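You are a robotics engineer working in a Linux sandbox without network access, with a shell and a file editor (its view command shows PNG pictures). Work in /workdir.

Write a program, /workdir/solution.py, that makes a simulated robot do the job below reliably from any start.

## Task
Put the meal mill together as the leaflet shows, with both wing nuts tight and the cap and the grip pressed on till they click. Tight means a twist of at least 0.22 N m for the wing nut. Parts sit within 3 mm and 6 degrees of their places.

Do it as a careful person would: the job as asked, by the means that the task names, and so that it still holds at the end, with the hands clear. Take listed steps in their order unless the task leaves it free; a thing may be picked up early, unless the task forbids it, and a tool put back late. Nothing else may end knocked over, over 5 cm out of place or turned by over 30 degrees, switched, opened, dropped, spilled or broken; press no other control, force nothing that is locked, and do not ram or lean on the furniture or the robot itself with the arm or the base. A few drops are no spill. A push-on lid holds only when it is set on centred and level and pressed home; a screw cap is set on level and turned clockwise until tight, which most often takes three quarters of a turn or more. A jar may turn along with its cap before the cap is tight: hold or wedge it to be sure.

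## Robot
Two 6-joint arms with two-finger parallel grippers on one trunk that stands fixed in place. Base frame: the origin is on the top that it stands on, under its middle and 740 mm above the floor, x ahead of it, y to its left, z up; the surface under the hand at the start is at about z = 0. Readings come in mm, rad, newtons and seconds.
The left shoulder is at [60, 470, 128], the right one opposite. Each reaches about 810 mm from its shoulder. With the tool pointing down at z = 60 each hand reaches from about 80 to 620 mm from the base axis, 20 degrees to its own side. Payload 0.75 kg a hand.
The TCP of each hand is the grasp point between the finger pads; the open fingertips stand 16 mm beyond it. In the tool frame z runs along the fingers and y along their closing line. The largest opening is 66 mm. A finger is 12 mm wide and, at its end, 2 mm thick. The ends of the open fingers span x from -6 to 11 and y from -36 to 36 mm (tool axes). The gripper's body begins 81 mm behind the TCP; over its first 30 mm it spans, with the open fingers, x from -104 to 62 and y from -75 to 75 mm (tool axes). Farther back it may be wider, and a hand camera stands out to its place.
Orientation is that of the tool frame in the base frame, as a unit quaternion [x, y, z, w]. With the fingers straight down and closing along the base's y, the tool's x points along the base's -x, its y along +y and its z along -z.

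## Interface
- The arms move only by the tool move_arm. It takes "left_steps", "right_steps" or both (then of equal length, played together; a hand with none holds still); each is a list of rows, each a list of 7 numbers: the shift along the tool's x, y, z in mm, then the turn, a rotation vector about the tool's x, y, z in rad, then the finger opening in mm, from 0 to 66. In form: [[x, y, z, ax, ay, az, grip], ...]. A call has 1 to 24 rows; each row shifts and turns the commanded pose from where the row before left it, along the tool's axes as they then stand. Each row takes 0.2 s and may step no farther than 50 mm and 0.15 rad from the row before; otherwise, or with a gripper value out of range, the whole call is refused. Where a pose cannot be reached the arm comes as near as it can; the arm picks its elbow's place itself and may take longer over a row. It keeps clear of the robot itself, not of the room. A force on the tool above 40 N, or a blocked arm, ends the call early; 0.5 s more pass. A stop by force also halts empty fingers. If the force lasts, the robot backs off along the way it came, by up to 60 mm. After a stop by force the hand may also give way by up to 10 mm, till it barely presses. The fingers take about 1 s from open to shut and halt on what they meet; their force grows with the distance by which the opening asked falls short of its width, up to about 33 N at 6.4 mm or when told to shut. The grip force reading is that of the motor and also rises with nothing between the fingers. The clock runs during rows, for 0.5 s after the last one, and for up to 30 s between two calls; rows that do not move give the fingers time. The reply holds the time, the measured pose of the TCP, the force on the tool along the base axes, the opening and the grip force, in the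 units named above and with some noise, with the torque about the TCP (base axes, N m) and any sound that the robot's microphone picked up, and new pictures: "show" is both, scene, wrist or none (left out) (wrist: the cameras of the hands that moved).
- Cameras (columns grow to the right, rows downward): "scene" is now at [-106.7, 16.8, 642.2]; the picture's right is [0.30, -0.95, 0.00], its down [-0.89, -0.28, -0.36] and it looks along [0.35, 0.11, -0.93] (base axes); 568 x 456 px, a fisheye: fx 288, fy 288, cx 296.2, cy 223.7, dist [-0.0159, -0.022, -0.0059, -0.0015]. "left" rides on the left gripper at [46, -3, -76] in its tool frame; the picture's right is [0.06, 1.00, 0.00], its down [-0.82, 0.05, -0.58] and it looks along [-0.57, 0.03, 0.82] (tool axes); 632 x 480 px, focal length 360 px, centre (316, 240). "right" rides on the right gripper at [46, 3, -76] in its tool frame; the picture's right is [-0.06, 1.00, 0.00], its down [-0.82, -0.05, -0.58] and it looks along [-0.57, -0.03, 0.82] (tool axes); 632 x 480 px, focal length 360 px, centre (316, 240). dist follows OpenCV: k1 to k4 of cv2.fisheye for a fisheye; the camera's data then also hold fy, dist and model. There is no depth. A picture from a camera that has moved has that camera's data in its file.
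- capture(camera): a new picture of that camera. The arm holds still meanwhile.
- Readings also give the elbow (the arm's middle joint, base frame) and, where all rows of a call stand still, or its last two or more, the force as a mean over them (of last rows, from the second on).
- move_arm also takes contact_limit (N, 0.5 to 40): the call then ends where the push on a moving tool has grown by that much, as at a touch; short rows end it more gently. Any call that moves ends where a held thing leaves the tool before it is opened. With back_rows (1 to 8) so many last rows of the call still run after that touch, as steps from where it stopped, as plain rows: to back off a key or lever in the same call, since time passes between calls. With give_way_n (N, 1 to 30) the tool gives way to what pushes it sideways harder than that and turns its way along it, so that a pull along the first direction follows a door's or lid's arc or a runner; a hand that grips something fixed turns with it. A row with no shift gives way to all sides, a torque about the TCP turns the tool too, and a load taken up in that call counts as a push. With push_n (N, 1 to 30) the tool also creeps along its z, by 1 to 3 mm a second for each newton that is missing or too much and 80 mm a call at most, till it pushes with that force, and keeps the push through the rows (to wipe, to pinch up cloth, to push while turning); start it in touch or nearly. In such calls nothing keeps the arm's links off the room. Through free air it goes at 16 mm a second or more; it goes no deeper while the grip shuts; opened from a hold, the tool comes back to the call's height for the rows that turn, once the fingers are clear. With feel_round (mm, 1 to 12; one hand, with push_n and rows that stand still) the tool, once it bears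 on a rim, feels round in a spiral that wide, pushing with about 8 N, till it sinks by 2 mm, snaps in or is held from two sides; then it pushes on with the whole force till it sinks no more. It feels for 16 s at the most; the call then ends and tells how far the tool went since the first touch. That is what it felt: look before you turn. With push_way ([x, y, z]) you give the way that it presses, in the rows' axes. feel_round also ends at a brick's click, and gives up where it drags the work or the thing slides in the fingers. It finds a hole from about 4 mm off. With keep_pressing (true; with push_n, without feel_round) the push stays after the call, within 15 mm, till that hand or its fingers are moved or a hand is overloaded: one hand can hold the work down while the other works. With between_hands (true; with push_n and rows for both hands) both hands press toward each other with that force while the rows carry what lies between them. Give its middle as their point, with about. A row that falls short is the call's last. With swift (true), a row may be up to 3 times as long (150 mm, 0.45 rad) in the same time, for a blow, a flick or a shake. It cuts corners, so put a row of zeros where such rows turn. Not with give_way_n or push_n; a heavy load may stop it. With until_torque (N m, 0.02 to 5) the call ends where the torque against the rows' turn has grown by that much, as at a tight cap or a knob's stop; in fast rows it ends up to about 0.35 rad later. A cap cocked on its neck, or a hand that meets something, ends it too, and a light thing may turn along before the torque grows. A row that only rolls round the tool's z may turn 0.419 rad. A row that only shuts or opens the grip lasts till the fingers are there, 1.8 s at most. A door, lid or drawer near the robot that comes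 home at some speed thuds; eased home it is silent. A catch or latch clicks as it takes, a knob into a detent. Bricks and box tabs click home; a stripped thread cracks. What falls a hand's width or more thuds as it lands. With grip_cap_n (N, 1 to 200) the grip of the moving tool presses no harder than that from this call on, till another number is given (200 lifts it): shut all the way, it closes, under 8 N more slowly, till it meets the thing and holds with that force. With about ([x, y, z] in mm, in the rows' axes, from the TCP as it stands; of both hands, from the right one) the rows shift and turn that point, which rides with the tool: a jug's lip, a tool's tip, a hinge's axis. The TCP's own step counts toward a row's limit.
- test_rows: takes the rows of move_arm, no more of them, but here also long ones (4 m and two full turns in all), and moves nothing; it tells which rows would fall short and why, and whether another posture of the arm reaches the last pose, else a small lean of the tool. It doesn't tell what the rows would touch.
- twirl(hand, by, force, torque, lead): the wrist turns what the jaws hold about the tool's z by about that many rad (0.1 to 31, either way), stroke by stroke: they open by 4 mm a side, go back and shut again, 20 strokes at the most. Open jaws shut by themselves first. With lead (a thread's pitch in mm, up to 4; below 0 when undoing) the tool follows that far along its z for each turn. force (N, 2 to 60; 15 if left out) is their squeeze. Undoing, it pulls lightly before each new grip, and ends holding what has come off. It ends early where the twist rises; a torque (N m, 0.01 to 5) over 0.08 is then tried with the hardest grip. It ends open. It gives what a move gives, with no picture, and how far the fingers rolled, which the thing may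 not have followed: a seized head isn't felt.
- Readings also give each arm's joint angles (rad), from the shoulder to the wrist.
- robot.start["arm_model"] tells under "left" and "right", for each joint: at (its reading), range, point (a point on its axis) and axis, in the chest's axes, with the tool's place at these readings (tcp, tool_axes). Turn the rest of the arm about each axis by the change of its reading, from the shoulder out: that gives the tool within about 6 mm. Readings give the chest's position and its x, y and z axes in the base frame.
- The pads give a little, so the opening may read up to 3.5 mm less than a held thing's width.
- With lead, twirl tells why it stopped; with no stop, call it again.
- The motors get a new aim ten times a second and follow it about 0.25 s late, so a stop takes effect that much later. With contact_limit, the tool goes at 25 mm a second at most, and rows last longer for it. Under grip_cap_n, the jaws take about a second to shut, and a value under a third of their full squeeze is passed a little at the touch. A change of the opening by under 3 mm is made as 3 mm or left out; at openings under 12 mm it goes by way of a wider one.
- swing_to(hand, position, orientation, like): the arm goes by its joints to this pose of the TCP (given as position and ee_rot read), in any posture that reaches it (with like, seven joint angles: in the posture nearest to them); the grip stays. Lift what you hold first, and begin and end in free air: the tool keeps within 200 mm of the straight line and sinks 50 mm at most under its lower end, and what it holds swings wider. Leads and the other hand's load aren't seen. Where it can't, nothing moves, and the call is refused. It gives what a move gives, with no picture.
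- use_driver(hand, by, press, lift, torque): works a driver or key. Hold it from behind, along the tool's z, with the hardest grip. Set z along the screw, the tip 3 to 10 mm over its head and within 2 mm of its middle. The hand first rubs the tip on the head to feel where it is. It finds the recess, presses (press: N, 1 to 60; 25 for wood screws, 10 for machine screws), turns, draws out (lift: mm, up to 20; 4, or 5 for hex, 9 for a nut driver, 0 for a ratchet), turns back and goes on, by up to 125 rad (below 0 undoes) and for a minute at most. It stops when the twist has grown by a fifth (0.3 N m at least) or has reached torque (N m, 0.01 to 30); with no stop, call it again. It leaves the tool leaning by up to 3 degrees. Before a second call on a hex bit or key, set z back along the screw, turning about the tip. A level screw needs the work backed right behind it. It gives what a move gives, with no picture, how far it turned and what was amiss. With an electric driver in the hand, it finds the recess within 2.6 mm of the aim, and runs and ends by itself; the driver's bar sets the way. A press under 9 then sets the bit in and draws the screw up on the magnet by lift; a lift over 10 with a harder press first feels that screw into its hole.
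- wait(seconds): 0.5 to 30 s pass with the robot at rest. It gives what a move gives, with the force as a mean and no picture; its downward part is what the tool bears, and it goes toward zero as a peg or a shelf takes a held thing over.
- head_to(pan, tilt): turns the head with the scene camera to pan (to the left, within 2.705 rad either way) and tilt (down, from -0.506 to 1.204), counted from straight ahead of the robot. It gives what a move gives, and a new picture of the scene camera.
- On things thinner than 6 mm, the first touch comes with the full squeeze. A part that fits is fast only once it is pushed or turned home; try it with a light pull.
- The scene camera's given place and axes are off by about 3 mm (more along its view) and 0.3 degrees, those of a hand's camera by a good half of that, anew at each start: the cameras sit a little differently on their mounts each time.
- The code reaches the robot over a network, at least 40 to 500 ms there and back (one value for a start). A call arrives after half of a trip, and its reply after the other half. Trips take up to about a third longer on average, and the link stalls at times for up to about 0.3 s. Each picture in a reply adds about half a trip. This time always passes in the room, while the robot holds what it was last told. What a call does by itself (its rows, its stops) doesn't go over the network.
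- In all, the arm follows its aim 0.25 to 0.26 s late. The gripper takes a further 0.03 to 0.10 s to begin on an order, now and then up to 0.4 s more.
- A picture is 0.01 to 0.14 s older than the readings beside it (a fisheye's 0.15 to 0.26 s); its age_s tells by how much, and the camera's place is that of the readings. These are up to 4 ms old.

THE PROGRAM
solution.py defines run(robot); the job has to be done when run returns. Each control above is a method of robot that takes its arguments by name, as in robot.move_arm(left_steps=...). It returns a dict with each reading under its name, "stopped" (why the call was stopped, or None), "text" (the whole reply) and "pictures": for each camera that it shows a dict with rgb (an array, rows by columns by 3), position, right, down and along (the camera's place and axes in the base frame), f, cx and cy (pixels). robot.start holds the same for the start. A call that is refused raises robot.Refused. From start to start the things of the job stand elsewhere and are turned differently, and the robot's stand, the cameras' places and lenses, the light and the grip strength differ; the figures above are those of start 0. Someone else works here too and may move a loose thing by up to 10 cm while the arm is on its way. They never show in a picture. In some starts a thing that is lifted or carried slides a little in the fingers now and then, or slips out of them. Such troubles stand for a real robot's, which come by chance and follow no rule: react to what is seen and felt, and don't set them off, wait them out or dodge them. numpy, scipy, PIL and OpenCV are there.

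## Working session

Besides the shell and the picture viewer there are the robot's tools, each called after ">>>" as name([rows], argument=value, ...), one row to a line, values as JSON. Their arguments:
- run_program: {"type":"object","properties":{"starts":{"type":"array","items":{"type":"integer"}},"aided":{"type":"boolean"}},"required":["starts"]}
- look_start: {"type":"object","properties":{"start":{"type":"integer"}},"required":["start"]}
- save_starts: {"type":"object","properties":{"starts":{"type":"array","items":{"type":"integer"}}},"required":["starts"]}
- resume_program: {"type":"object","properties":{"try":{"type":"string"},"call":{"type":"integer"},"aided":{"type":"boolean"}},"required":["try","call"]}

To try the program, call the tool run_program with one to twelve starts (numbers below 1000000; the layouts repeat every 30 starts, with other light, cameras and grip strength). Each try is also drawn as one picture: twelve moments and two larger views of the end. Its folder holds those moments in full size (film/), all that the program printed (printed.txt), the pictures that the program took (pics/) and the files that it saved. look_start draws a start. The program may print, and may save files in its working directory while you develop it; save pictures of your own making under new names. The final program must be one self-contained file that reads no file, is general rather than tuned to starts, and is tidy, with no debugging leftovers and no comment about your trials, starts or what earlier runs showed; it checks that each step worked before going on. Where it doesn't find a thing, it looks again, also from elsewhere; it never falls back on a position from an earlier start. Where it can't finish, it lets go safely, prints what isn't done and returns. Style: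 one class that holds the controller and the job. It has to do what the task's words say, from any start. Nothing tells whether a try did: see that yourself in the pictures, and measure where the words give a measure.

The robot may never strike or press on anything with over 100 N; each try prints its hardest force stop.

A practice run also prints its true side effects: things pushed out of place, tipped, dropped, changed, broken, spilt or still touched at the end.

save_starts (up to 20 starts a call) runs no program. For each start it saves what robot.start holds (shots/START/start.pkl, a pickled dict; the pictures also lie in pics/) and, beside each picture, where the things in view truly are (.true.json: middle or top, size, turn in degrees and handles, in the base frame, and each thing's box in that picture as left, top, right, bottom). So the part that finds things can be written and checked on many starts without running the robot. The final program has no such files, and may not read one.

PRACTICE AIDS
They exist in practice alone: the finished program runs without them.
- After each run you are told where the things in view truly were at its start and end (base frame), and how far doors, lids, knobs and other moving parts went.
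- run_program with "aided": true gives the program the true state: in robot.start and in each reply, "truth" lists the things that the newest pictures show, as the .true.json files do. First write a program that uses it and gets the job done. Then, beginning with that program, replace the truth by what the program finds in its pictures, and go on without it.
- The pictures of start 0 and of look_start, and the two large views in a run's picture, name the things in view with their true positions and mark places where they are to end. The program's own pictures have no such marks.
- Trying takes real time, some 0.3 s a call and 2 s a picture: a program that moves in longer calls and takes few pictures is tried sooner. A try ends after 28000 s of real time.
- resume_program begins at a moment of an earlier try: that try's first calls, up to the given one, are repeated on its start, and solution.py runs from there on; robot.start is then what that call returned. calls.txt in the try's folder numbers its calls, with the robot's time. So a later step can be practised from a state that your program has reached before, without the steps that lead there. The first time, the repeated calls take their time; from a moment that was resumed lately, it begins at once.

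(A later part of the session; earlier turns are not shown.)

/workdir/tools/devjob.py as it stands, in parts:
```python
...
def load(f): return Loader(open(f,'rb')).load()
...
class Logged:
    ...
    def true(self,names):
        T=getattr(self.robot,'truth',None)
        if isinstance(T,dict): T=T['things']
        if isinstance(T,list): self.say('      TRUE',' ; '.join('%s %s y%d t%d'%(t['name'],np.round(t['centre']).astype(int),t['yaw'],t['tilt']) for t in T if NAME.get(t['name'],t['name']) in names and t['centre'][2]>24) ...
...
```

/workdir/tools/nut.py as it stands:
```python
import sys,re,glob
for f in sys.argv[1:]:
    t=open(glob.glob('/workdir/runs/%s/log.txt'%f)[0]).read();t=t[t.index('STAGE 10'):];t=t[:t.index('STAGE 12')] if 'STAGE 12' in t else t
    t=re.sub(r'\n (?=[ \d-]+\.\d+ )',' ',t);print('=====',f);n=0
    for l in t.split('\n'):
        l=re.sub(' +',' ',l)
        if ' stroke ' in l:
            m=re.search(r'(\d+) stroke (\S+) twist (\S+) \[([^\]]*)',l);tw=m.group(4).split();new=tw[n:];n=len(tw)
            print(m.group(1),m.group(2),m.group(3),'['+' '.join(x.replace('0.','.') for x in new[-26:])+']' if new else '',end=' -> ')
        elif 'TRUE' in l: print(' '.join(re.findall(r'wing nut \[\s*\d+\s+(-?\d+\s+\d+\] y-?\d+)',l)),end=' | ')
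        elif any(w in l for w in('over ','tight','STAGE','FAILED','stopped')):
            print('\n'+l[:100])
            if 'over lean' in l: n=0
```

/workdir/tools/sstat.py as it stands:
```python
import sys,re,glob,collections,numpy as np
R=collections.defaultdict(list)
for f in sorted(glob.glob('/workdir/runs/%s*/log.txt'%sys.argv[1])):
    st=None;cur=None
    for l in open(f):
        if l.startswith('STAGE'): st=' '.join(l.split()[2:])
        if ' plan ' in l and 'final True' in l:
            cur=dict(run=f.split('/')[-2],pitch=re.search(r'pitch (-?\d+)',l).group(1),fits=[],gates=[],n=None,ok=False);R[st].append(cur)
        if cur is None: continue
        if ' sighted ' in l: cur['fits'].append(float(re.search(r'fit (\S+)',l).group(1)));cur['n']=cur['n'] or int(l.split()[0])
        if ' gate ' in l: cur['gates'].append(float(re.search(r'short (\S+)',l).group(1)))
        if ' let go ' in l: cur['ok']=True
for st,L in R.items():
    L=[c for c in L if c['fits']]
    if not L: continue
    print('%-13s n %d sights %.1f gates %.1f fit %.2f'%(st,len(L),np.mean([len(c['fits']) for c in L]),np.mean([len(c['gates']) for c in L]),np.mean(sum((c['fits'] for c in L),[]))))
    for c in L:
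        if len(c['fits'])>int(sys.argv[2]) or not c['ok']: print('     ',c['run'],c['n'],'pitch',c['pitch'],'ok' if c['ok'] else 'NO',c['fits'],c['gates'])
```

>>> run_program(starts=[59,33,34,35,36,38,39,42,58,50], aided=true)

```text
start 59: the program ran to its end; ended at 2925 s after 1360 calls; force stops 0; side effects: none; picture: runs/037_start59/film.png
truly, at the start (base frame, mm): meal pan middle [186.0, -215.0, 17.0], turned -106.0 degrees; mill shaft middle [153.0, 133.0, 104.0], turned -117.0 degrees; cone burr middle [126.0, -89.0, 17.0], turned 116.0 degrees; ring burr middle [259.0, -470.0, 14.0], turned -52.0 degrees; feed worm middle [-6.0, -341.0, 16.0], turned -34.0 degrees; hopper middle [473.0, -48.0, 33.0], turned 62.0 degrees; spacer middle [337.0, 124.0, 10.0], turned 173.0 degrees; spacer middle [273.0, 275.0, 10.0], turned -43.0 degrees; bridge middle [415.0, -276.0, 17.0], turned -91.0 degrees; bush middle [98.0, 277.0, 11.0], turned -126.0 degrees; setting ring middle [302.0, -239.0, 7.0], turned -73.0 degrees; crank middle [347.0, -353.0, 23.0], turned 82.0 degrees; wing nut middle [405.0, 110.0, 8.0], turned -11.0 degrees; wing nut middle [412.0, 310.0, 8.0], turned -119.0 degrees; crank grip middle [386.0, 255.0, 15.0], turned -178.0 degrees; shaft cap middle [488.0, -302.0, 10.0], turned -131.0 degrees
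truly, at the end (base frame, mm): meal pan middle [271.0, -80.0, 25.0], turned -90.0 degrees; mill shaft middle [289.0, -81.0, 150.0], turned 180.0 degrees; cone burr middle [289.0, -80.0, 97.0], turned 179.0 degrees; ring burr middle [290.0, -80.0, 94.0], turned 89.0 degrees; feed worm middle [289.0, -81.0, 130.0], turned -1.0 degrees; hopper middle [290.0, -81.0, 132.0], turned 90.0 degrees; spacer middle [290.0, -155.0, 175.0], turned -126.0 degrees; spacer middle [290.0, -6.0, 175.0], turned 66.0 degrees; bridge middle [289.0, -80.0, 190.0], turned 90.0 degrees; bush middle [288.0, -81.0, 196.0], turned 114.0 degrees; setting ring middle [288.0, -81.0, 214.0], turned -62.0 degrees; crank middle [288.0, -137.0, 238.0], turned -90.0 degrees; wing nut middle [290.0, -154.0, 205.0], turned 105.0 degrees; wing nut middle [290.0, -6.0, 205.0], turned -110.0 degrees; crank grip middle [288.0, -195.0, 254.0], turned 155.0 degrees; shaft cap middle [287.0, -82.0, 247.0], turned -78.0 degrees

start 33: the program ran to its end; ended at 4115 s after 1661 calls; force stops 0; side effects: none; picture: runs/037_start33/film.png
truly, at the start (base frame, mm): meal pan middle [226.0, -148.0, 17.0], turned 110.0 degrees; mill shaft middle [136.0, 152.0, 104.0], turned -90.0 degrees; cone burr middle [345.0, -500.0, 17.0], turned 81.0 degrees; ring burr middle [323.0, -324.0, 14.0], turned 166.0 degrees; feed worm middle [430.0, -148.0, 16.0], turned 77.0 degrees; hopper middle [382.0, 220.0, 33.0], turned -90.0 degrees; spacer middle [384.0, 68.0, 10.0], turned -108.0 degrees; spacer middle [207.0, 421.0, 10.0], turned -46.0 degrees; bridge middle [414.0, -319.0, 17.0], turned -89.0 degrees; bush middle [175.0, -20.0, 11.0], turned 93.0 degrees; setting ring middle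 [232.0, -307.0, 7.0], turned 91.0 degrees; crank middle [558.0, 51.0, 23.0], turned 162.0 degrees; wing nut middle [209.0, 45.0, 8.0], turned 112.0 degrees; wing nut middle [438.0, 53.0, 8.0], turned 145.0 degrees; crank grip middle [313.0, 402.0, 15.0], turned 50.0 degrees; leaflet middle [594.0, 346.0, 133.0], turned -89.0 degrees
truly, at the end (base frame, mm): meal pan middle [322.0, -28.0, 25.0], turned -90.0 degrees; mill shaft middle [341.0, -31.0, 150.0], turned -1.0 degrees; ring burr middle [340.0, -29.0, 94.0], turned 89.0 degrees; feed worm middle [341.0, -31.0, 130.0], turned 174.0 degrees; hopper middle [341.0, -29.0, 132.0], turned 90.0 degrees; spacer middle [340.0, -103.0, 175.0], turned -52.0 degrees; bridge middle [341.0, -31.0, 190.0], turned 90.0 degrees; bush middle [342.0, -32.0, 196.0], turned 21.0 degrees; setting ring middle [342.0, -32.0, 214.0], turned -159.0 degrees; crank middle [341.0, -89.0, 238.0], turned -91.0 degrees; wing nut middle [340.0, -104.0, 205.0], turned 84.0 degrees; wing nut middle [340.0, 44.0, 205.0], turned -23.0 degrees; crank grip middle [339.0, -146.0, 254.0], turned 99.0 degrees; shaft cap middle [343.0, -33.0, 247.0], turned -171.0 degrees; peg board middle [255.0, 300.0, 10.0], turned -90.0 degrees; bridge rest middle [414.0, -319.0, 6.0], turned -89.0 degrees
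the worm has slipped out of the right hand

start 34: the program ran to its end; ended at 2823 s after 1202 calls; force stops 0; side effects: none; picture: runs/037_start34/film.png
truly, at the start (base frame, mm): meal pan middle [478.0, -107.0, 17.0], turned -116.0 degrees; mill shaft middle [267.0, 189.0, 104.0], turned -90.0 degrees; cone burr middle [122.0, -74.0, 17.0], turned -115.0 degrees; ring burr middle [226.0, -378.0, 14.0], turned -57.0 degrees; feed worm middle [225.0, -6.0, 16.0], turned -83.0 degrees; hopper middle [401.0, 211.0, 33.0], turned -84.0 degrees; spacer middle [186.0, 219.0, 10.0], turned -103.0 degrees; spacer middle [280.0, 232.0, 8.0], turned -173.0 degrees; bridge middle [369.0, -258.0, 17.0], turned -128.0 degrees; bush middle [541.0, -22.0, 11.0], turned 10.0 degrees; setting ring middle [163.0, -191.0, 7.0], turned 84.0 degrees; crank middle [206.0, -282.0, 23.0], turned -172.0 degrees; wing nut middle [180.0, 151.0, 8.0], turned -99.0 degrees; wing nut middle [192.0, 378.0, 8.0], turned 23.0 degrees; crank grip middle [418.0, 379.0, 15.0], turned -28.0 degrees; shaft cap middle [465.0, -334.0, 10.0], turned 113.0 degrees
truly, at the end (base frame, mm): meal pan middle [322.0, -28.0, 25.0], turned -90.0 degrees; mill shaft middle [340.0, -31.0, 150.0], turned 180.0 degrees; ring burr middle [340.0, -30.0, 94.0], turned -90.0 degrees; feed worm middle [340.0, -31.0, 130.0], turned -88.0 degrees; hopper middle [340.0, -30.0, 132.0], turned -90.0 degrees; spacer middle [340.0, -103.0, 175.0], turned -125.0 degrees; spacer middle [340.0, 44.0, 175.0], turned -7.0 degrees; bridge middle [341.0, -30.0, 190.0], turned 90.0 degrees; bush middle [340.0, -31.0, 196.0], turned -23.0 degrees; setting ring middle [340.0, -31.0, 214.0],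 turned 26.0 degrees; crank middle [339.0, -88.0, 238.0], turned -90.0 degrees; wing nut middle [340.0, -104.0, 205.0], turned -3.0 degrees; wing nut middle [340.0, 44.0, 205.0], turned -46.0 degrees; crank grip middle [339.0, -145.0, 254.0], turned 121.0 degrees; shaft cap middle [339.0, -32.0, 247.0], turned 114.0 degrees; peg board middle [238.0, 299.0, 10.0], turned -89.0 degrees

start 35: the program ran to its end; ended at 4077 s after 1913 calls; force stops 0; side effects: none; picture: runs/037_start35/film.png
truly, at the start (base frame, mm): meal pan middle [377.0, -481.0, 17.0], turned -36.0 degrees; mill shaft middle [153.0, 145.0, 104.0], turned -91.0 degrees; cone burr middle [130.0, -198.0, 17.0], turned -18.0 degrees; ring burr middle [218.0, -415.0, 14.0], turned 64.0 degrees; feed worm middle [531.0, -208.0, 16.0], turned 155.0 degrees; hopper middle [396.0, 183.0, 33.0], turned -90.0 degrees; spacer middle [279.0, 413.0, 10.0], turned -15.0 degrees; spacer middle [184.0, 259.0, 10.0], turned 150.0 degrees; bridge middle [451.0, -249.0, 17.0], turned -101.0 degrees; bush middle [463.0, -107.0, 11.0], turned 133.0 degrees; setting ring middle [302.0, -245.0, 7.0], turned 63.0 degrees; crank middle [607.0, -118.0, 23.0], turned -120.0 degrees; wing nut middle [300.0, 369.0, 8.0], turned 5.0 degrees; wing nut middle [231.0, 31.0, 8.0], turned -139.0 degrees; crank grip middle [373.0, 383.0, 15.0], turned -156.0 degrees; shaft cap middle [150.0, -66.0, 10.0], turned 115.0 degrees
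truly, at the end (base frame, mm): meal pan middle [320.0, -31.0, 25.0], turned -87.0 degrees; cone burr middle [340.0, -30.0, 97.0], turned -1.0 degrees; ring burr middle [340.0, -30.0, 94.0], turned -91.0 degrees; feed worm middle [340.0, -30.0, 130.0], turned 90.0 degrees; hopper middle [341.0, -31.0, 132.0], turned -90.0 degrees; bridge middle [341.0, -30.0, 190.0], turned 90.0 degrees; setting ring middle [340.0, -32.0, 214.0], turned -14.0 degrees; crank middle [339.0, -88.0, 238.0], turned -91.0 degrees; wing nut middle [340.0, 44.0, 206.0], turned 15.0 degrees; wing nut middle [340.0, -104.0, 205.0], turned 170.0 degrees; crank grip middle [338.0, -145.0, 254.0], turned 115.0 degrees; shaft cap middle [340.0, -32.0, 247.0], turned 2.0 degrees; peg board middle [255.0, 300.0, 10.0], turned -90.0 degrees; bridge rest middle [451.0, -249.0, 6.0], turned -100.0 degrees; leaflet middle [586.0, 320.0, 133.0], turned -95.0 degrees; maize tin middle [610.0, -500.0, 88.0], turned -102.0 degrees

start 36: the program ran to its end; ended at 3586 s after 1390 calls; force stops 0; side effects: none; picture: runs/037_start36/film.png
truly, at the start (base frame, mm): meal pan middle [485.0, 2.0, 17.0], turned 89.0 degrees; mill shaft middle [165.0, 141.0, 104.0], turned -100.0 degrees; cone burr middle [147.0, -264.0, 17.0], turned 27.0 degrees; ring burr middle [223.0, -451.0, 14.0], turned -164.0 degrees; feed worm middle [155.0, -96.0, 16.0], turned 154.0 degrees; hopper middle [343.0, 144.0, 33.0], turned 98.0 degrees; spacer middle [362.0, 12.0, 10.0], turned 158.0 degrees; spacer middle [86.0, 39.0, 10.0], turned 99.0 degrees; bridge middle [278.0, -278.0, 17.0], turned -128.0 degrees; bush middle [247.0, 373.0, 11.0], turned -97.0 degrees; setting ring middle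 [374.0, -537.0, 7.0], turned 102.0 degrees; crank middle [561.0, -246.0, 23.0], turned -31.0 degrees; wing nut middle [137.0, 338.0, 8.0], turned -68.0 degrees; wing nut middle [296.0, 337.0, 8.0], turned -74.0 degrees; crank grip middle [365.0, 298.0, 15.0], turned 41.0 degrees; shaft cap middle [539.0, -173.0, 10.0], turned 71.0 degrees
truly, at the end (base frame, mm): meal pan middle [271.0, -80.0, 25.0], turned -90.0 degrees; mill shaft middle [290.0, -80.0, 150.0], turned 179.0 degrees; cone burr middle [290.0, -80.0, 97.0], turned 84.0 degrees; ring burr middle [290.0, -80.0, 94.0], turned 90.0 degrees; feed worm middle [290.0, -80.0, 130.0], turned 174.0 degrees; hopper middle [290.0, -80.0, 132.0], turned 90.0 degrees; spacer middle [290.0, -154.0, 175.0], turned -142.0 degrees; spacer middle [290.0, -6.0, 175.0], turned 175.0 degrees; bridge middle [291.0, -79.0, 190.0], turned 90.0 degrees; bush middle [290.0, -80.0, 196.0], turned -22.0 degrees; setting ring middle [291.0, -80.0, 214.0], turned -74.0 degrees; crank middle [290.0, -137.0, 239.0], turned -91.0 degrees; wing nut middle [290.0, -154.0, 205.0], turned -2.0 degrees; wing nut middle [290.0, -6.0, 205.0], turned 57.0 degrees; crank grip middle [289.0, -194.0, 255.0], turned 122.0 degrees; shaft cap middle [291.0, -81.0, 247.0], turned 96.0 degrees

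start 38: the program ran to its end; ended at 3104 s after 1446 calls; force stops 0; side effects: none; picture: runs/037_start38/film.png
truly, at the start (base frame, mm): meal pan middle [183.0, -186.0, 17.0], turned 170.0 degrees; mill shaft middle [117.0, -1.0, 104.0], turned -100.0 degrees; cone burr middle [253.0, -457.0, 17.0], turned 110.0 degrees; ring burr middle [392.0, -542.0, 14.0], turned -140.0 degrees; feed worm middle [228.0, -290.0, 16.0], turned -133.0 degrees; hopper middle [421.0, 54.0, 33.0], turned 91.0 degrees; spacer middle [166.0, 297.0, 10.0], turned 34.0 degrees; spacer middle [457.0, 260.0, 10.0], turned -16.0 degrees; bridge middle [346.0, -347.0, 17.0], turned -115.0 degrees; bush middle [228.0, 301.0, 11.0], turned 75.0 degrees; setting ring middle [70.0, -265.0, 7.0], turned 120.0 degrees; crank middle [529.0, -280.0, 23.0], turned -103.0 degrees; wing nut middle [452.0, 182.0, 8.0], turned 10.0 degrees; wing nut middle [162.0, 71.0, 10.0], turned -140.0 degrees; crank grip middle [337.0, 216.0, 15.0], turned -54.0 degrees; shaft cap middle [239.0, -393.0, 10.0], turned 81.0 degrees
truly, at the end (base frame, mm): meal pan middle [322.0, -129.0, 25.0], turned -90.0 degrees; mill shaft middle [340.0, -130.0, 150.0], turned -1.0 degrees; ring burr middle [340.0, -130.0, 94.0], turned -90.0 degrees; feed worm middle [340.0, -130.0, 130.0], turned 89.0 degrees; hopper middle [339.0, -129.0, 132.0], turned 90.0 degrees; spacer middle [340.0, -56.0, 175.0], turned 159.0 degrees; spacer middle [341.0, -204.0, 175.0], turned 158.0 degrees; bridge middle [341.0, -130.0, 190.0], turned 90.0 degrees; bush middle [340.0, -130.0, 196.0], turned -35.0 degrees; setting ring middle [340.0, -131.0, 214.0], turned -167.0 degrees; crank middle [340.0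, -187.0, 238.0], turned -91.0 degrees; wing nut middle [340.0, -56.0, 205.0], turned -38.0 degrees; wing nut middle [340.0, -204.0, 205.0], turned 64.0 degrees; crank grip middle [339.0, -244.0, 254.0], turned -138.0 degrees; shaft cap middle [340.0, -131.0, 247.0], turned -55.0 degrees; bridge rest middle [346.0, -347.0, 6.0], turned -116.0 degrees

start 39: the program ran to its end; ended at 3229 s after 1444 calls; force stops 0; side effects: none; picture: runs/037_start39/film.png
truly, at the start (base frame, mm): meal pan middle [191.0, -247.0, 17.0], turned 26.0 degrees; mill shaft middle [274.0, 200.0, 104.0], turned -98.0 degrees; cone burr middle [224.0, -57.0, 17.0], turned -111.0 degrees; ring burr middle [241.0, -399.0, 14.0], turned 76.0 degrees; feed worm middle [117.0, -113.0, 16.0], turned 163.0 degrees; hopper middle [416.0, 196.0, 33.0], turned -90.0 degrees; spacer middle [295.0, 418.0, 10.0], turned -156.0 degrees; spacer middle [184.0, 391.0, 10.0], turned -148.0 degrees; bridge middle [517.0, -223.0, 17.0], turned -128.0 degrees; bush middle [291.0, 75.0, 11.0], turned 127.0 degrees; setting ring middle [463.0, -345.0, 7.0], turned -45.0 degrees; crank middle [327.0, -197.0, 23.0], turned -143.0 degrees; wing nut middle [133.0, 251.0, 20.0], turned -48.0 degrees; wing nut middle [178.0, 46.0, 8.0], turned 165.0 degrees; crank grip middle [378.0, 352.0, 15.0], turned 68.0 degrees; shaft cap middle [365.0, -310.0, 10.0], turned -138.0 degrees
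truly, at the end (base frame, mm): meal pan middle [321.0, -29.0, 25.0], turned -90.0 degrees; mill shaft middle [340.0, -31.0, 150.0], turned -180.0 degrees; ring burr middle [340.0, -30.0, 94.0], turned -89.0 degrees; feed worm middle [340.0, -30.0, 130.0], turned -3.0 degrees; hopper middle [340.0, -31.0, 132.0], turned -90.0 degrees; spacer middle [340.0, 44.0, 175.0], turned -24.0 degrees; spacer middle [340.0, -103.0, 175.0], turned -8.0 degrees; bridge middle [341.0, -30.0, 190.0], turned -90.0 degrees; bush middle [340.0, -31.0, 196.0], turned -24.0 degrees; setting ring middle [340.0, -31.0, 214.0], turned -129.0 degrees; crank middle [341.0, -87.0, 238.0], turned -90.0 degrees; wing nut middle [340.0, 44.0, 205.0], turned -20.0 degrees; wing nut middle [340.0, -104.0, 205.0], turned 7.0 degrees; crank grip middle [341.0, -145.0, 254.0], turned 122.0 degrees; shaft cap middle [340.0, -31.0, 247.0], turned 122.0 degrees; peg board middle [131.0, 263.0, 10.0], turned -59.0 degrees
the bush has slipped out of the right hand
the crank has slipped out of the right hand

start 42: the program ran to its end; ended at 3166 s after 1317 calls; force stops 0; side effects: none; picture: runs/037_start42/film.png
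truly, at the start (base frame, mm): meal pan middle [175.0, -96.0, 17.0], turned 80.0 degrees; mill shaft middle [277.0, 181.0, 104.0], turned -96.0 degrees; cone burr middle [444.0, -122.0, 17.0], turned -51.0 degrees; ring burr middle [155.0, -259.0, 14.0], turned -102.0 degrees; feed worm middle [318.0, -177.0, 16.0], turned 25.0 degrees; hopper middle [406.0, 211.0, 33.0], turned -77.0 degrees; spacer middle [155.0, 165.0, 10.0], turned -100.0 degrees; spacer middle [424.0, 14.0, 10.0], turned 25.0 degrees; bridge middle [427.0, -287.0, 17.0], turned -78.0 degrees; bush middle [172.0, 272.0, 23.0], turned -57.0 degrees; setting ring middle [31.0, -306.0, 7.0], turned 93.0 degrees; crank middle [298.0, -265.0, 23.0], turned 148.0 degrees; wing nut middle [245.0, 371.0, 8.0], turned 14.0 degrees; wing nut middle [183.0, -6.0, 8.0], turned -108.0 degrees; crank grip middle [340.0, 369.0, 15.0], turned -101.0 degrees; shaft cap middle [527.0, -231.0, 10.0], turned 95.0 degrees
truly, at the end (base frame, mm): meal pan middle [322.0, -31.0, 25.0], turned -90.0 degrees; mill shaft middle [340.0, -30.0, 150.0], turned 180.0 degrees; ring burr middle [340.0, -29.0, 94.0], turned -90.0 degrees; feed worm middle [340.0, -30.0, 130.0], turned -95.0 degrees; hopper middle [341.0, -29.0, 132.0], turned -90.0 degrees; spacer middle [340.0, 44.0, 175.0], turned 101.0 degrees; spacer middle [340.0, -103.0, 175.0], turned 89.0 degrees; bridge middle [341.0, -29.0, 190.0], turned 90.0 degrees; bush middle [340.0, -30.0, 196.0], turned -158.0 degrees; setting ring middle [339.0, -30.0, 214.0], turned -82.0 degrees; crank middle [339.0, -87.0, 239.0], turned -90.0 degrees; wing nut middle [340.0, 44.0, 205.0], turned 64.0 degrees; wing nut middle [340.0, -104.0, 205.0], turned -9.0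 degrees; crank grip middle [339.0, -144.0, 255.0], turned 119.0 degrees; shaft cap middle [339.0, -31.0, 247.0], turned -173.0 degrees; peg board middle [133.0, 292.0, 10.0], turned -110.0 degrees

start 58: the program ran to its end; ended at 3228 s after 1322 calls; force stops 0; side effects: none; picture: runs/037_start58/film.png
truly, at the start (base frame, mm): meal pan middle [394.0, -352.0, 17.0], turned -16.0 degrees; mill shaft middle [261.0, 196.0, 104.0], turned -73.0 degrees; cone burr middle [214.0, -97.0, 17.0], turned 73.0 degrees; ring burr middle [276.0, -327.0, 14.0], turned -124.0 degrees; feed worm middle [243.0, -497.0, 16.0], turned 110.0 degrees; hopper middle [408.0, 187.0, 33.0], turned -96.0 degrees; spacer middle [235.0, 364.0, 22.0], turned -22.0 degrees; spacer middle [164.0, 187.0, 10.0], turned -111.0 degrees; bridge middle [578.0, -209.0, 17.0], turned -129.0 degrees; bush middle [158.0, 83.0, 11.0], turned -78.0 degrees; setting ring middle [454.0, -154.0, 7.0], turned -74.0 degrees; crank middle [307.0, -225.0, 23.0], turned -7.0 degrees; wing nut middle [272.0, 29.0, 16.0], turned 2.0 degrees; wing nut middle [156.0, 238.0, 8.0], turned 121.0 degrees; crank grip middle [457.0, -22.0, 15.0], turned -83.0 degrees; shaft cap middle [145.0, -270.0, 10.0], turned -103.0 degrees
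truly, at the end (base frame, mm): meal pan middle [322.0, -30.0, 25.0], turned -90.0 degrees; mill shaft middle [340.0, -31.0, 150.0], turned 180.0 degrees; ring burr middle [340.0, -30.0, 94.0], turned -90.0 degrees; feed worm middle [340.0, -31.0, 130.0], turned 3.0 degrees; hopper middle [341.0, -30.0, 132.0], turned -90.0 degrees; spacer middle [340.0, 44.0, 175.0], turned 127.0 degrees; spacer middle [341.0, -104.0, 175.0], turned -109.0 degrees; bridge middle [341.0, -31.0, 190.0], turned -90.0 degrees; bush middle [340.0, -32.0, 196.0], turned -156.0 degrees; setting ring middle [340.0, -32.0, 214.0], turned 159.0 degrees; crank middle [339.0, -89.0, 238.0], turned -90.0 degrees; wing nut middle [340.0, -104.0, 205.0], turned 109.0 degrees; wing nut middle [340.0, 44.0, 205.0], turned -9.0 degrees; crank grip middle [340.0, -146.0, 253.0], turned 18.0 degrees; shaft cap middle [340.0, -33.0, 247.0], turned -93.0 degrees; peg board middle [197.0, 328.0, 10.0], turned -86.0 degrees

start 50: the program ran to its end; ended at 3001 s after 1383 calls; force stops 1, the hardest at 43 N; side effects: none; picture: runs/037_start50/film.png
truly, at the start (base frame, mm): meal pan middle [548.0, 30.0, 17.0], turned 70.0 degrees; mill shaft middle [157.0, 138.0, 104.0], turned -85.0 degrees; cone burr middle [224.0, -207.0, 17.0], turned -129.0 degrees; ring burr middle [290.0, -325.0, 14.0], turned -23.0 degrees; feed worm middle [385.0, -140.0, 16.0], turned -1.0 degrees; hopper middle [410.0, 236.0, 33.0], turned -94.0 degrees; spacer middle [452.0, 415.0, 10.0], turned -67.0 degrees; spacer middle [164.0, 231.0, 10.0], turned 122.0 degrees; bridge middle [480.0, -123.0, 17.0], turned -113.0 degrees; bush middle [198.0, -63.0, 11.0], turned 29.0 degrees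; setting ring middle [212.0, -407.0, 7.0], turned -176.0 degrees; crank middle [252.0, -124.0, 23.0], turned -166.0 degrees; wing nut middle [308.0, 341.0, 10.0], turned -67.0 degrees; wing nut middle [184.0, 405.0, 8.0], turned 102.0 degrees; crank grip middle [327.0, 484.0, 15.0], turned 70.0 degrees; shaft cap middle [358.0, -243.0, 10.0], turned -64.0 degrees
truly, at the end (base frame, mm): meal pan middle [322.0, 21.0, 25.0], turned -90.0 degrees; mill shaft middle [340.0, 20.0, 150.0], turned -90.0 degrees; ring burr middle [340.0, 20.0, 94.0], turned 91.0 degrees; feed worm middle [340.0, 20.0, 130.0], turned -91.0 degrees; hopper middle [340.0, 19.0, 132.0], turned 90.0 degrees; spacer middle [340.0, -54.0, 175.0], turned -4.0 degrees; bridge middle [341.0, 21.0, 190.0], turned -90.0 degrees; bush middle [340.0, 20.0, 196.0], turned 68.0 degrees; setting ring middle [340.0, 20.0, 214.0], turned 129.0 degrees; crank middle [340.0, -37.0, 238.0], turned -90.0 degrees; wing nut middle [340.0, -54.0, 205.0], turned 10.0 degrees; wing nut middle [340.0, 94.0, 205.0], turned 81.0 degrees; crank grip middle [340.0, -94.0, 254.0], turned 86.0 degrees; shaft cap middle [340.0, 19.0, 247.0], turned -121.0 degrees; peg board middle [261.0, 282.0, 10.0], turned -83.0 degrees; leaflet middle [600.0, 390.0, 133.0], turned -93.0 degrees
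```

```bash
cd /workdir; ls runs | tail -12; for d in runs/037_*; do echo $d $(grep -c -E "FAILED|CRASH" $d/log.txt) $(grep -c "ALL DONE" $d/log.txt) $(grep CHECKPOINT $d/log.txt | awk '{printf "%s:%d ", $2, $4-l; l=$4}'); done; python tools/sstat.py 037 2 | tail -40
```

```text
036_start27
036_start29
037_start33
037_start34
037_start35
037_start36
037_start38
037_start39
037_start42
037_start50
037_start58
037_start59
runs/037_start33 0 1 found:76 0:30 1:82 2:73 3:76 4:152 5:38 6:65 7:43 8:50 9:42 10:195 11:162 12:234 13:45 14:79 15:62 99:136 end:21
runs/037_start34 0 1 found:76 0:23 1:39 2:48 3:58 4:57 5:53 6:52 7:38 8:51 9:48 10:53 11:163 12:228 13:44 14:55 15:51 99:40 end:25
runs/037_start35 0 1 found:72 0:36 1:41 2:55 3:69 4:61 5:143 6:83 7:53 8:98 9:242 10:226 11:162 12:294 13:51 14:48 15:63 99:100 end:16
runs/037_start36 0 1 found:76 0:23 1:65 2:56 3:60 4:55 5:36 6:98 7:50 8:74 9:61 10:76 11:209 12:263 13:47 14:45 15:45 99:48 end:3
runs/037_start38 0 1 found:72 0:0 1:35 2:43 3:58 4:206 5:39 6:71 7:110 8:61 9:55 10:51 11:160 12:260 13:44 14:42 15:70 99:46 end:23
runs/037_start39 0 1 found:77 0:23 1:41 2:42 3:74 4:57 5:59 6:59 7:71 8:68 9:69 10:124 11:167 12:228 13:48 14:94 15:46 99:82 end:15
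runs/037_start42 0 1 found:79 0:26 1:39 2:74 3:72 4:58 5:42 6:49 7:41 8:59 9:44 10:75 11:164 12:229 13:82 14:59 15:78 99:43 end:4
runs/037_start50 0 1 found:78 0:0 1:66 2:52 3:71 4:61 5:39 6:47 7:68 8:79 9:93 10:110 11:157 12:219 13:54 14:48 15:49 99:47 end:45
runs/037_start58 0 1 found:74 0:24 1:40 2:41 3:55 4:81 5:37 6:53 7:45 8:46 9:79 10:76 11:155 12:239 13:65 14:41 15:69 99:87 end:15
runs/037_start59 0 1 found:77 0:21 1:38 2:44 3:54 4:59 5:34 6:47 7:74 8:44 9:177 10:106 11:165 12:197 13:47 14:55 15:45 99:52 end:24
      037_start42 240 pitch 54 ok [0.58, 0.6, 0.57] [19.4, 19.7, -3.1, 10.6, -5.0, 3.4]
      037_start50 216 pitch 54 ok [0.7, 0.75, 0.7] [-1.3, -1.7, 88.6, 64.7, 1.0]
worm          n 11 sights 1.8 gates 4.3 fit 0.69
      037_start38 241 pitch 33 NO [0.6, 0.63, 0.65, 0.69, 0.66, 0.66, 0.65] [0.4, 0.3, 20.3, 20.3, 20.3, 20.4, 20.5, 20.6, 20.2, 20.2]
ring burr     n 10 sights 1.6 gates 1.6 fit 0.65
      037_start39 339 pitch 54 ok [0.68, 0.71, 0.68, 0.65] [8.3, 7.3, 6.4, -0.1]
hopper        n 10 sights 1.4 gates 2.9 fit 0.68
spacer        n 20 sights 1.7 gates 2.5 fit 0.71
      037_start35 639 pitch -44 ok [0.74, 0.72, 0.78] [13.9, 32.7, 22.8, 26.0, 6.0, 0.5]
      037_start38 549 pitch -40 ok [0.62, 0.6, 0.66, 0.57] [41.8, 28.1, 23.3, 4.9, 24.4, 4.0, 2.1]
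      037_start50 513 pitch -33 ok [0.77, 0.74, 0.74] [39.8, 41.3, 41.3, 40.1, 0.9]
      037_start59 399 pitch -33 ok [0.67, 0.6, 0.73] [39.6, 32.8, 40.5, 2.3]
bridge        n 12 sights 3.2 gates 5.2 fit 0.78
      037_start35 737 pitch -24 NO [0.76, 0.67, 0.51, 0.59, 0.5, 0.78, 0.47, 0.56] [-3.3, 21.8, 8.9, 8.7, 8.9, 6.0, 15.5, 7.2, 4.3]
      037_start35 878 pitch 24 ok [0.65, 0.53, 0.57, 0.63] [-1.1, 23.7, 24.5, 22.8, 11.8, 7.3, -0.2]
      037_start39 595 pitch -24 ok [0.87, 0.81, 0.7] [2.5, 9.2, 5.8, -1.0]
      037_start50 585 pitch -33 ok [0.92, 0.81, 0.78] [18.9, -0.0, 6.0, 12.5, 5.1, 7.6, 4.1, 3.3]
      037_start58 520 pitch 24 ok [0.95, 0.88, 0.84] [0.2, 23.0, 4.2, 7.4, 1.5]
      037_start59 513 pitch 0 NO [0.86, 0.91, 0.89, 0.89, 0.91, 0.88, 0.91] [0.1, 21.2, 7.8, 21.8, 7.9, 8.1, 19.2, 21.2, 7.2]
      037_start59 618 pitch 12 ok [0.85, 0.85, 0.85] [0.4, 21.4, 20.1, 6.2, 1.0]
bush          n 12 sights 2.8 gates 5.8 fit 0.77
      037_start33 753 pitch -33 NO [0.55, 0.71, 0.71, 0.68, 0.67, 0.7] [0.8, 15.5, 13.5, 7.9, 7.6, 7.9, 7.6, 6.9, 6.7]
      037_start33 873 pitch -44 ok [0.88, 0.86, 0.83] [1.4, 2.4, 6.2, 6.2, 0.3]
      037_start35 981 pitch -33 NO [0.53, 0.52, 0.55, 0.63, 0.7] [-1.3, 18.2, 14.0, 8.2, 8.7, 9.0, 8.1, 7.8, 4.6]
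      037_start35 1128 pitch -40 ok [0.8, 0.8, 0.85] [2.1, 4.5, 3.3, 2.1, 1.6]
      037_start39 702 pitch -72 ok [0.87, 0.86, 0.81] [-2.4, -0.6, 6.4, 6.6, 6.1, 6.0, 6.1, -0.5]
      037_start50 710 pitch 46 ok [0.85, 0.85, 0.88] [1.6, 2.3, 7.1, 7.2, 6.6, -2.0]
      037_start59 722 pitch 0 ok [0.67, 0.76, 0.78] [1.6, -0.5, 7.0, 7.1, 6.9, 1.0]
wing nut      n 21 sights 1.3 gates 1.2 fit 0.74
      037_start36 972 pitch 50 NO [0.66, 0.59] []
setting ring  n 11 sights 1.4 gates 1.9 fit 0.68
      037_start42 1078 pitch -12 NO [0.79] []
      037_start58 1072 pitch -24 ok [0.47, 0.66, 0.75] [-0.1, 1.3]
crank         n 10 sights 1.6 gates 2.4 fit 0.73
grip          n 10 sights 1.3 gates 1.0 fit 0.79
cap           n 11 sights 2.1 gates 2.5 fit 0.74
      037_start33 1535 pitch -44 ok [0.74, 0.7, 0.68, 0.69, 0.67, 0.53] [6.3, 10.8, 7.9, 6.8, 7.4, 7.4, 3.5, 2.4]
      037_start35 1824 pitch -44 ok [0.73, 0.78, 0.78, 0.76, 0.79] [7.7, 7.6, 7.5, 7.2, 6.4, 2.2]
      037_start39 1375 pitch -12 NO [0.74] []
      037_start58 1246 pitch -24 ok [0.9, 0.81, 0.79] [6.8, 5.0, 6.8, 6.2, 6.6, 1.9]
```

```bash
cd /workdir; for d in runs/037_*; do echo $d; python tools/nut.py ${d#runs/} 2>&1 | tail -4 | cut -c1-200; done 2>&1 | head -70; python - <<'E'
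import json
j=json.load(open('/workdir/shots/0/pics/000_scene.true.json')) if __import__('os').path.exists('/workdir/shots/0/pics/000_scene.true.json') else None
print(type(j), (list(j) if isinstance(j,dict) else j[:2]) if j else __import__('os').listdir('/workdir/shots/0'))
E
```

```text
runs/037_start33
1313 -2.20..0.44 0.56 [.13 .24 .23 .3 .27 .27 .29 .27 .29 .24 .29 .26 .32 .26 .28 .31 .34 .32 .29 .3 .35 .37 .36 .07 .27 .56] -> -104 205] y84 44 205] y-23 | 
 1318 nut -2.3 over its bottom d=[-0. -0. 0.] r=[-0. 0. -0.] fit 0.83 sc 0.71 open [66.0, 66.0] [131
-104 205] y84 44 205] y-23 | 
 tight True most inf
runs/037_start34
-104 205] y-3 44 205] y-46 | 
 987 nut -1.3 over its bottom d=[-0. 0. -0.] r=[0. 0. 0.] fit 0.83 sc 0.71 open [65.7, 65.7] [987]
-104 205] y-3 44 205] y-46 | 
 tight True most inf
runs/037_start35
44 206] y15 -104 205] y170 | 
 1635 nut -0.7 over its bottom d=[-0. 0. -0.] r=[-0. 0. 0.] fit 0.71 sc 0.64 open [65.8, 65.6] [1635
44 206] y15 -104 205] y170 | 
 tight True most inf
runs/037_start36
-154 205] y-2 -6 205] y56 | 
 1202 nut -3.0 over its bottom d=[-0. 0. -0.] r=[ 0. -0. -0.] fit 0.86 sc 0.73 open [46.7, 65.5] [12
-154 205] y-2 -6 205] y56 | 
 tight True most inf
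runs/037_start38
-56 205] y-38 -204 205] y64 | 
 1221 nut -0.9 over its bottom d=[ 0. 0. -0.] r=[-0. 0. 0.] fit 0.79 sc 0.69 open [65.9, 65.7] [1221
-56 205] y-38 -204 205] y64 | 
 tight True most inf
runs/037_start39
44 205] y-20 -104 205] y7 | 
 1159 nut -2.1 over its bottom d=[-0. -0. -0.] r=[-0. 0. 0.] fit 0.82 sc 0.71 open [65.7, 65.9] [115
44 205] y-20 -104 205] y7 | 
 tight True most inf
runs/037_start42
1046 -0.53..2.05 0.59 [.32 .32 .34 .39 .36 .31 .42 .37 .37 .21 .24 .18 .46 .31 .15 .13 .22 .01 .18 .3 .34 .34 .27 .34 .41 .39] -> 44 205] y64 -104 205] y-9 | 
 1051 nut 0.5 over its bottom d=[ 0. -0. -0.] r=[-0. -0. 0.] fit 0.83 sc 0.73 open [65.7, 65.8] [105
44 205] y64 -104 205] y-9 | 
 tight True most inf
runs/037_start50
-54 205] y9 94 205] y81 | 
 1140 nut -0.0 over its bottom d=[ 0. -0. -0.] r=[ 0. -0. 0.] fit 0.84 sc 0.73 open [66.0, 65.7] [11
-54 205] y9 94 205] y81 | 
 tight True most inf
runs/037_start58
1040 -2.24..0.02 0.57 [.19 .23 .26 .25 .27 .24 .23 .29 .31 .27 .27 .26 .33 .26 .23 .29 .25 .23 .34 .25 .25 .28 -.09 .1 .43 .57] -> -104 205] y108 44 205] y-9 | 
 1045 nut -2.1 over its bottom d=[-0. -0. -0.] r=[-0. 0. 0.] fit 0.84 sc 0.70 open [65.7, 65.7] [104
-104 205] y108 44 205] y-9 | 
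 tight True most inf
runs/037_start59
-154 205] y105 -6 205] y-110 | 
 1137 nut -0.8 over its bottom d=[-0. -0. -0.] r=[ 0. -0. -0.] fit 0.75 sc 0.64 open [46.8, 65.5] [1
-154 205] y105 -6 205] y-110 | 
 tight True most inf
<class 'dict'> ['time_s', 'things']
```

View /workdir/runs/037_start33/film.png

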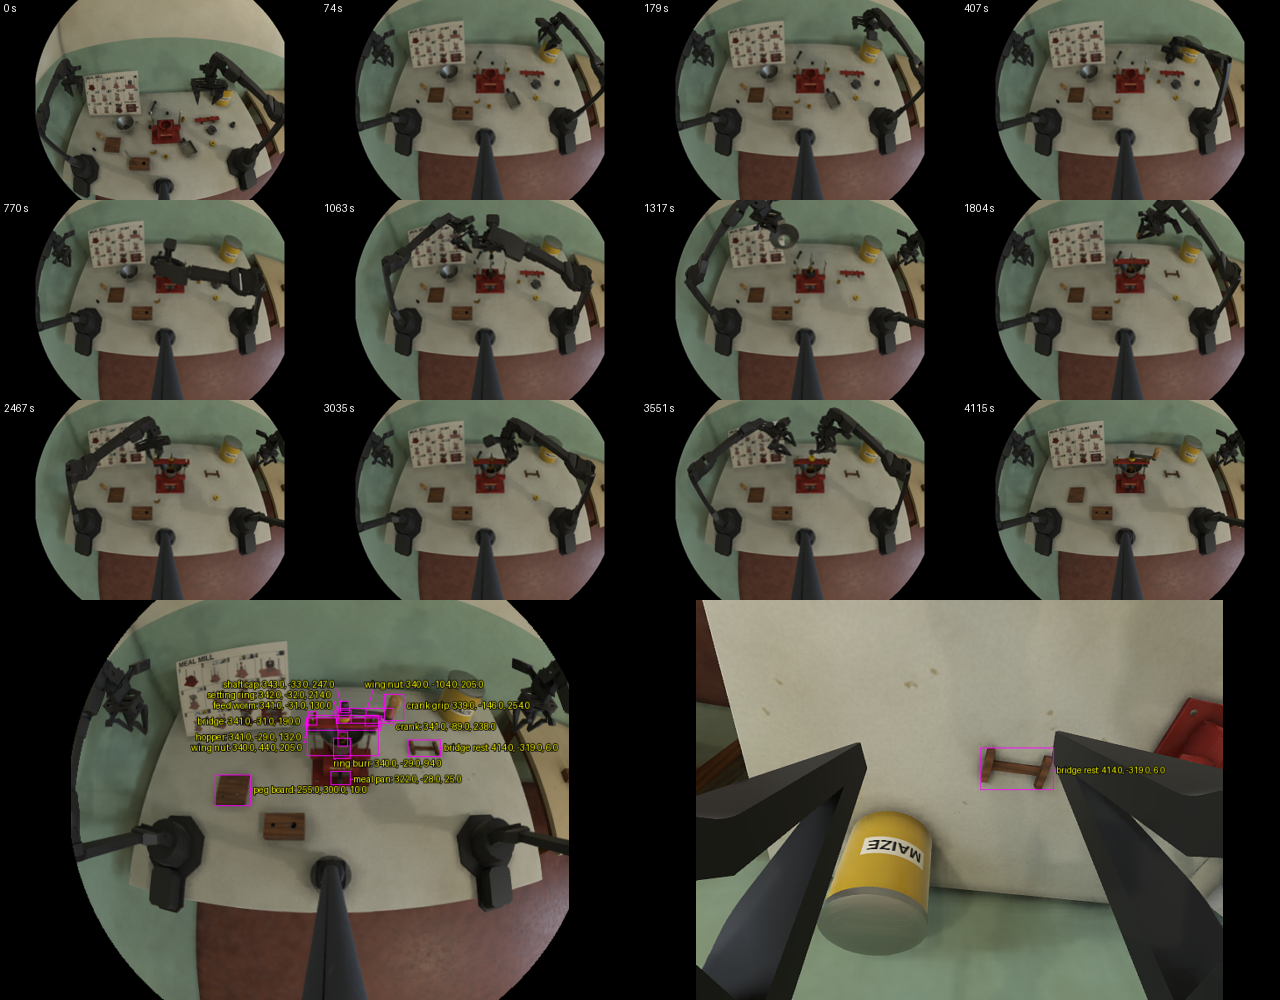

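```bash
cd /workdir; python - <<'E'
import json
j=json.load(open('/workdir/shots/0/pics/000_scene.true.json'))
for t in j['things']:
    if t['name'] in('crank','crank grip','mill shaft'): print(t)
E
for d in runs/037_* runs/036_*; do echo $d $(grep -oE "(crank|crank grip|mill shaft|shaft cap) \[[^]]*\] y-?[0-9]+ t[0-9]+" $d/log.txt | tac | awk -F'[' '!s[$1]++' | tr -s ' ' | tr '\n' '|'); done; grep -n "def check_truth" -B2 -A25 tools/devjob.py | cut -c1-220
```

```text
{'name': 'mill shaft', 'centre': [110.0, 101.0, 104.0], 'size': [16.0, 16.0, 196.0], 'yaw': -65.0, 'tilt': 0, 'foot_top_z': [6.0, 202.0], 'box': [284, 190, 291, 229]}
{'name': 'crank', 'centre': [522.0, -38.0, 23.0], 'size': [133.0, 24.0, 45.0], 'yaw': 129.0, 'tilt': 0, 'foot_top_z': [0.0, 45.0], 'box': [355, 110, 395, 131]}
{'name': 'crank grip', 'centre': [335.0, 342.0, 15.0], 'size': [31.0, 31.0, 60.0], 'yaw': -82.0, 'tilt': 87, 'foot_top_z': [-2.0, 32.0], 'box': [221, 125, 244, 140]}
runs/037_start33 shaft cap [343 -33 247] y-148 t1|crank [364 -84 238] y-68 t6|mill shaft [341 -31 150] y21 t1|crank grip [ 355 -146 252] y106 t8|
runs/037_start34 shaft cap [340 -32 247] y108 t1|crank [333 -88 238] y-96 t6|mill shaft [340 -31 150] y174 t1|crank grip [ 330 -145 252] y115 t7|
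runs/037_start35 shaft cap [341 -32 247] y-12 t1|crank [327 -86 238] y-105 t6|mill shaft [341 -31 150] y-15 t1|crank grip [ 314 -143 252] y102 t7|
runs/037_start36 shaft cap [291 -81 247] y96 t0|crank [ 290 -137 239] y-91 t6|mill shaft [290 -80 150] y179 t0|crank grip [ 283 -194 253] y119 t7|
runs/037_start38 shaft cap [ 340 -131 247] y-65 t1|crank [ 330 -186 238] y-100 t6|mill shaft [ 340 -130 150] y-10 t1|crank grip [ 323 -244 253] y-147 t7|
runs/037_start39 shaft cap [340 -31 247] y120 t1|crank [338 -87 238] y-92 t6|mill shaft [340 -31 150] y178 t1|crank grip [ 338 -145 253] y119 t7|
runs/037_start42 shaft cap [339 -31 247] y-173 t1|crank [339 -87 239] y-90 t6|mill shaft [340 -30 150] y180 t0|crank grip [ 339 -144 253] y119 t7|
runs/037_start50 shaft cap [340 19 247] y-130 t1|crank [332 -36 238] y-99 t6|mill shaft [340 20 150] y-99 t0|crank grip [324 -93 255] y75 t7|
runs/037_start58 shaft cap [340 -33 247] y-108 t1|crank [326 -87 238] y-105 t7|mill shaft [340 -31 150] y165 t1|crank grip [ 328 -146 252] y11 t8|
runs/037_start59 shaft cap [288 -82 247] y-95 t1|crank [ 272 -135 238] y-107 t6|mill shaft [289 -81 150] y163 t1|crank grip [ 258 -192 252] y138 t7|
runs/036_start1 shaft cap [342 70 247] y-146 t1|crank [357 16 238] y-74 t6|mill shaft [341 70 150] y16 t1|crank grip [359 -43 253] y-178 t7|
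runs/036_start11 shaft cap [340 -31 247] y-39 t0|crank [331 -86 238] y-99 t6|mill shaft [340 -30 150] y171 t0|crank grip [ 325 -145 252] y110 t7|
runs/036_start19 shaft cap [ 339 -132 247] y67 t1|crank [ 325 -186 238] y-105 t6|mill shaft [ 340 -131 150] y75 t1|crank grip [ 313 -243 252] y-19 t7|
runs/036_start2 shaft cap [340 -33 247] y127 t1|crank [338 -89 238] y-91 t6|mill shaft [340 -31 150] y-91 t1|crank grip [ 337 -147 252] y115 t8|
runs/036_start22 shaft cap [340 168 247] y98 t1|crank [337 112 238] y-93 t6|mill shaft [340 169 150] y-3 t1|crank grip [332 54 253] y69 t8|
runs/036_start23 shaft cap [340 -32 247] y-100 t1|crank [346 -87 238] y-84 t6|mill shaft [340 -31 150] y-174 t1|crank grip [ 351 -146 252] y125 t7|
runs/036_start25 shaft cap [290 19 247] y8 t0|crank [279 -36 238] y-101 t6|mill shaft [290 20 150] y-101 t0|crank grip [269 -93 253] y79 t7|
runs/036_start26 shaft cap [340 19 247] y131 t1|crank [327 -35 238] y-104 t6|mill shaft [340 20 150] y166 t0|crank grip [344 -96 252] y113 t7|
runs/036_start27 shaft cap [339 19 247] y169 t1|crank [322 -34 238] y-108 t6|mill shaft [340 20 150] y-108 t1|crank grip [309 -90 253] y94 t7|
runs/036_start29 mill shaft [291 -79 150] y179 t0|
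80-        if not hasattr(self,'views_n'): self.views_n=[v.n for v in V];self.view_poses=[v.pose for v in V];self.say('misfit',len(self.misfit),np.sqrt((self.misfit**2).mean(0)),'views',len(V))
81-        self.flush();return V
82:    def check_truth(self):
83-        import find_test;self.found=[];bad,sc,ex=find_test.check(self,'start%d'%start_no());self.say('FOUND bad',bad,'missing',self.missing())
84-    def search(self,name,everywhere):
85-        self.say('  SEARCH',name,everywhere);super().search(name,everywhere);self.flush();self.say('   got',[(t.name,middle_of(t).round(),round(float(t.score),2)) for t in self.all_named(name) if not t.seated],'missin
86-    def misplaced(self):
87-        r=super().misplaced();self.say('  misplaced',[t.name for t in r]);return r
88-    def peek(self,hand,thing):
89-        if self.robot.start.get('truth'): self.true((thing.name,'crank'))
90-    def sight(self,hand,*a,**k):
91-        V=super().sight(hand,*a,**k);T=self.turning_parts()
92-        self.say('      views',[(round(float(np.degrees(np.arctan2(*v.pose[1::-1,2])))),round(float(np.degrees(np.arcsin(-v.pose[2,2]))))) for v in V],'shaft lean %s yaw %.0f'%(np.degrees(T[0].pose[:2,2]).round(1),np.
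93-    def screw(self,thing,most):
94-        r=super().screw(thing,most);self.true((thing.name,'bridge'));self.say('  tight',r,'most',most);return r
95-    def shove(self,thing):
96-        b=middle_of(thing);super().shove(thing);self.say('  SHOVE',thing.name,b.round(),middle_of(thing).round())
97-    def check_pan(self):
98-        self.say('  CHECK PAN');super().check_pan();self.true(('pan',))
99-    def recover(self,thing):
100-        self.say('  RECOVER',thing.name);r=super().recover(thing);self.say('  recovered',r);return r
101-    def put_away(self,move):
102-        self.say('  PUT AWAY');return super().put_away(move)
103-    def insert(self,step,move):
104-        r=super().insert(step,move);self.true((step.name,'shaft','crank'));return r
105-    def inspect(self,thing):
106-        b=thing.pose;n=thing.name;r=super().inspect(thing);self.report('inspect %s%s'%(n,'' if r else ' NO '+thing.name),thing,b);return r
107-    def plan(self,thing,step=None,without=()):
```

```bash
cd /workdir; python tools/build.py | grep -v lathe; cp build/solution.py solution.py; cp build/solution.py build/solution_038.py; python -c "
import solution; print(solution.run)"; grep -n -E "report|peek|# dev|open\(|truth|pickle" solution.py | grep -v -E "open_to|\.open\b|opening"
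```

```text
unused globals ['run']
no such attribute set() never used {'__init__', 'run'}
lines 2547 long []
<function run at 0x7fb6564bde40>
```

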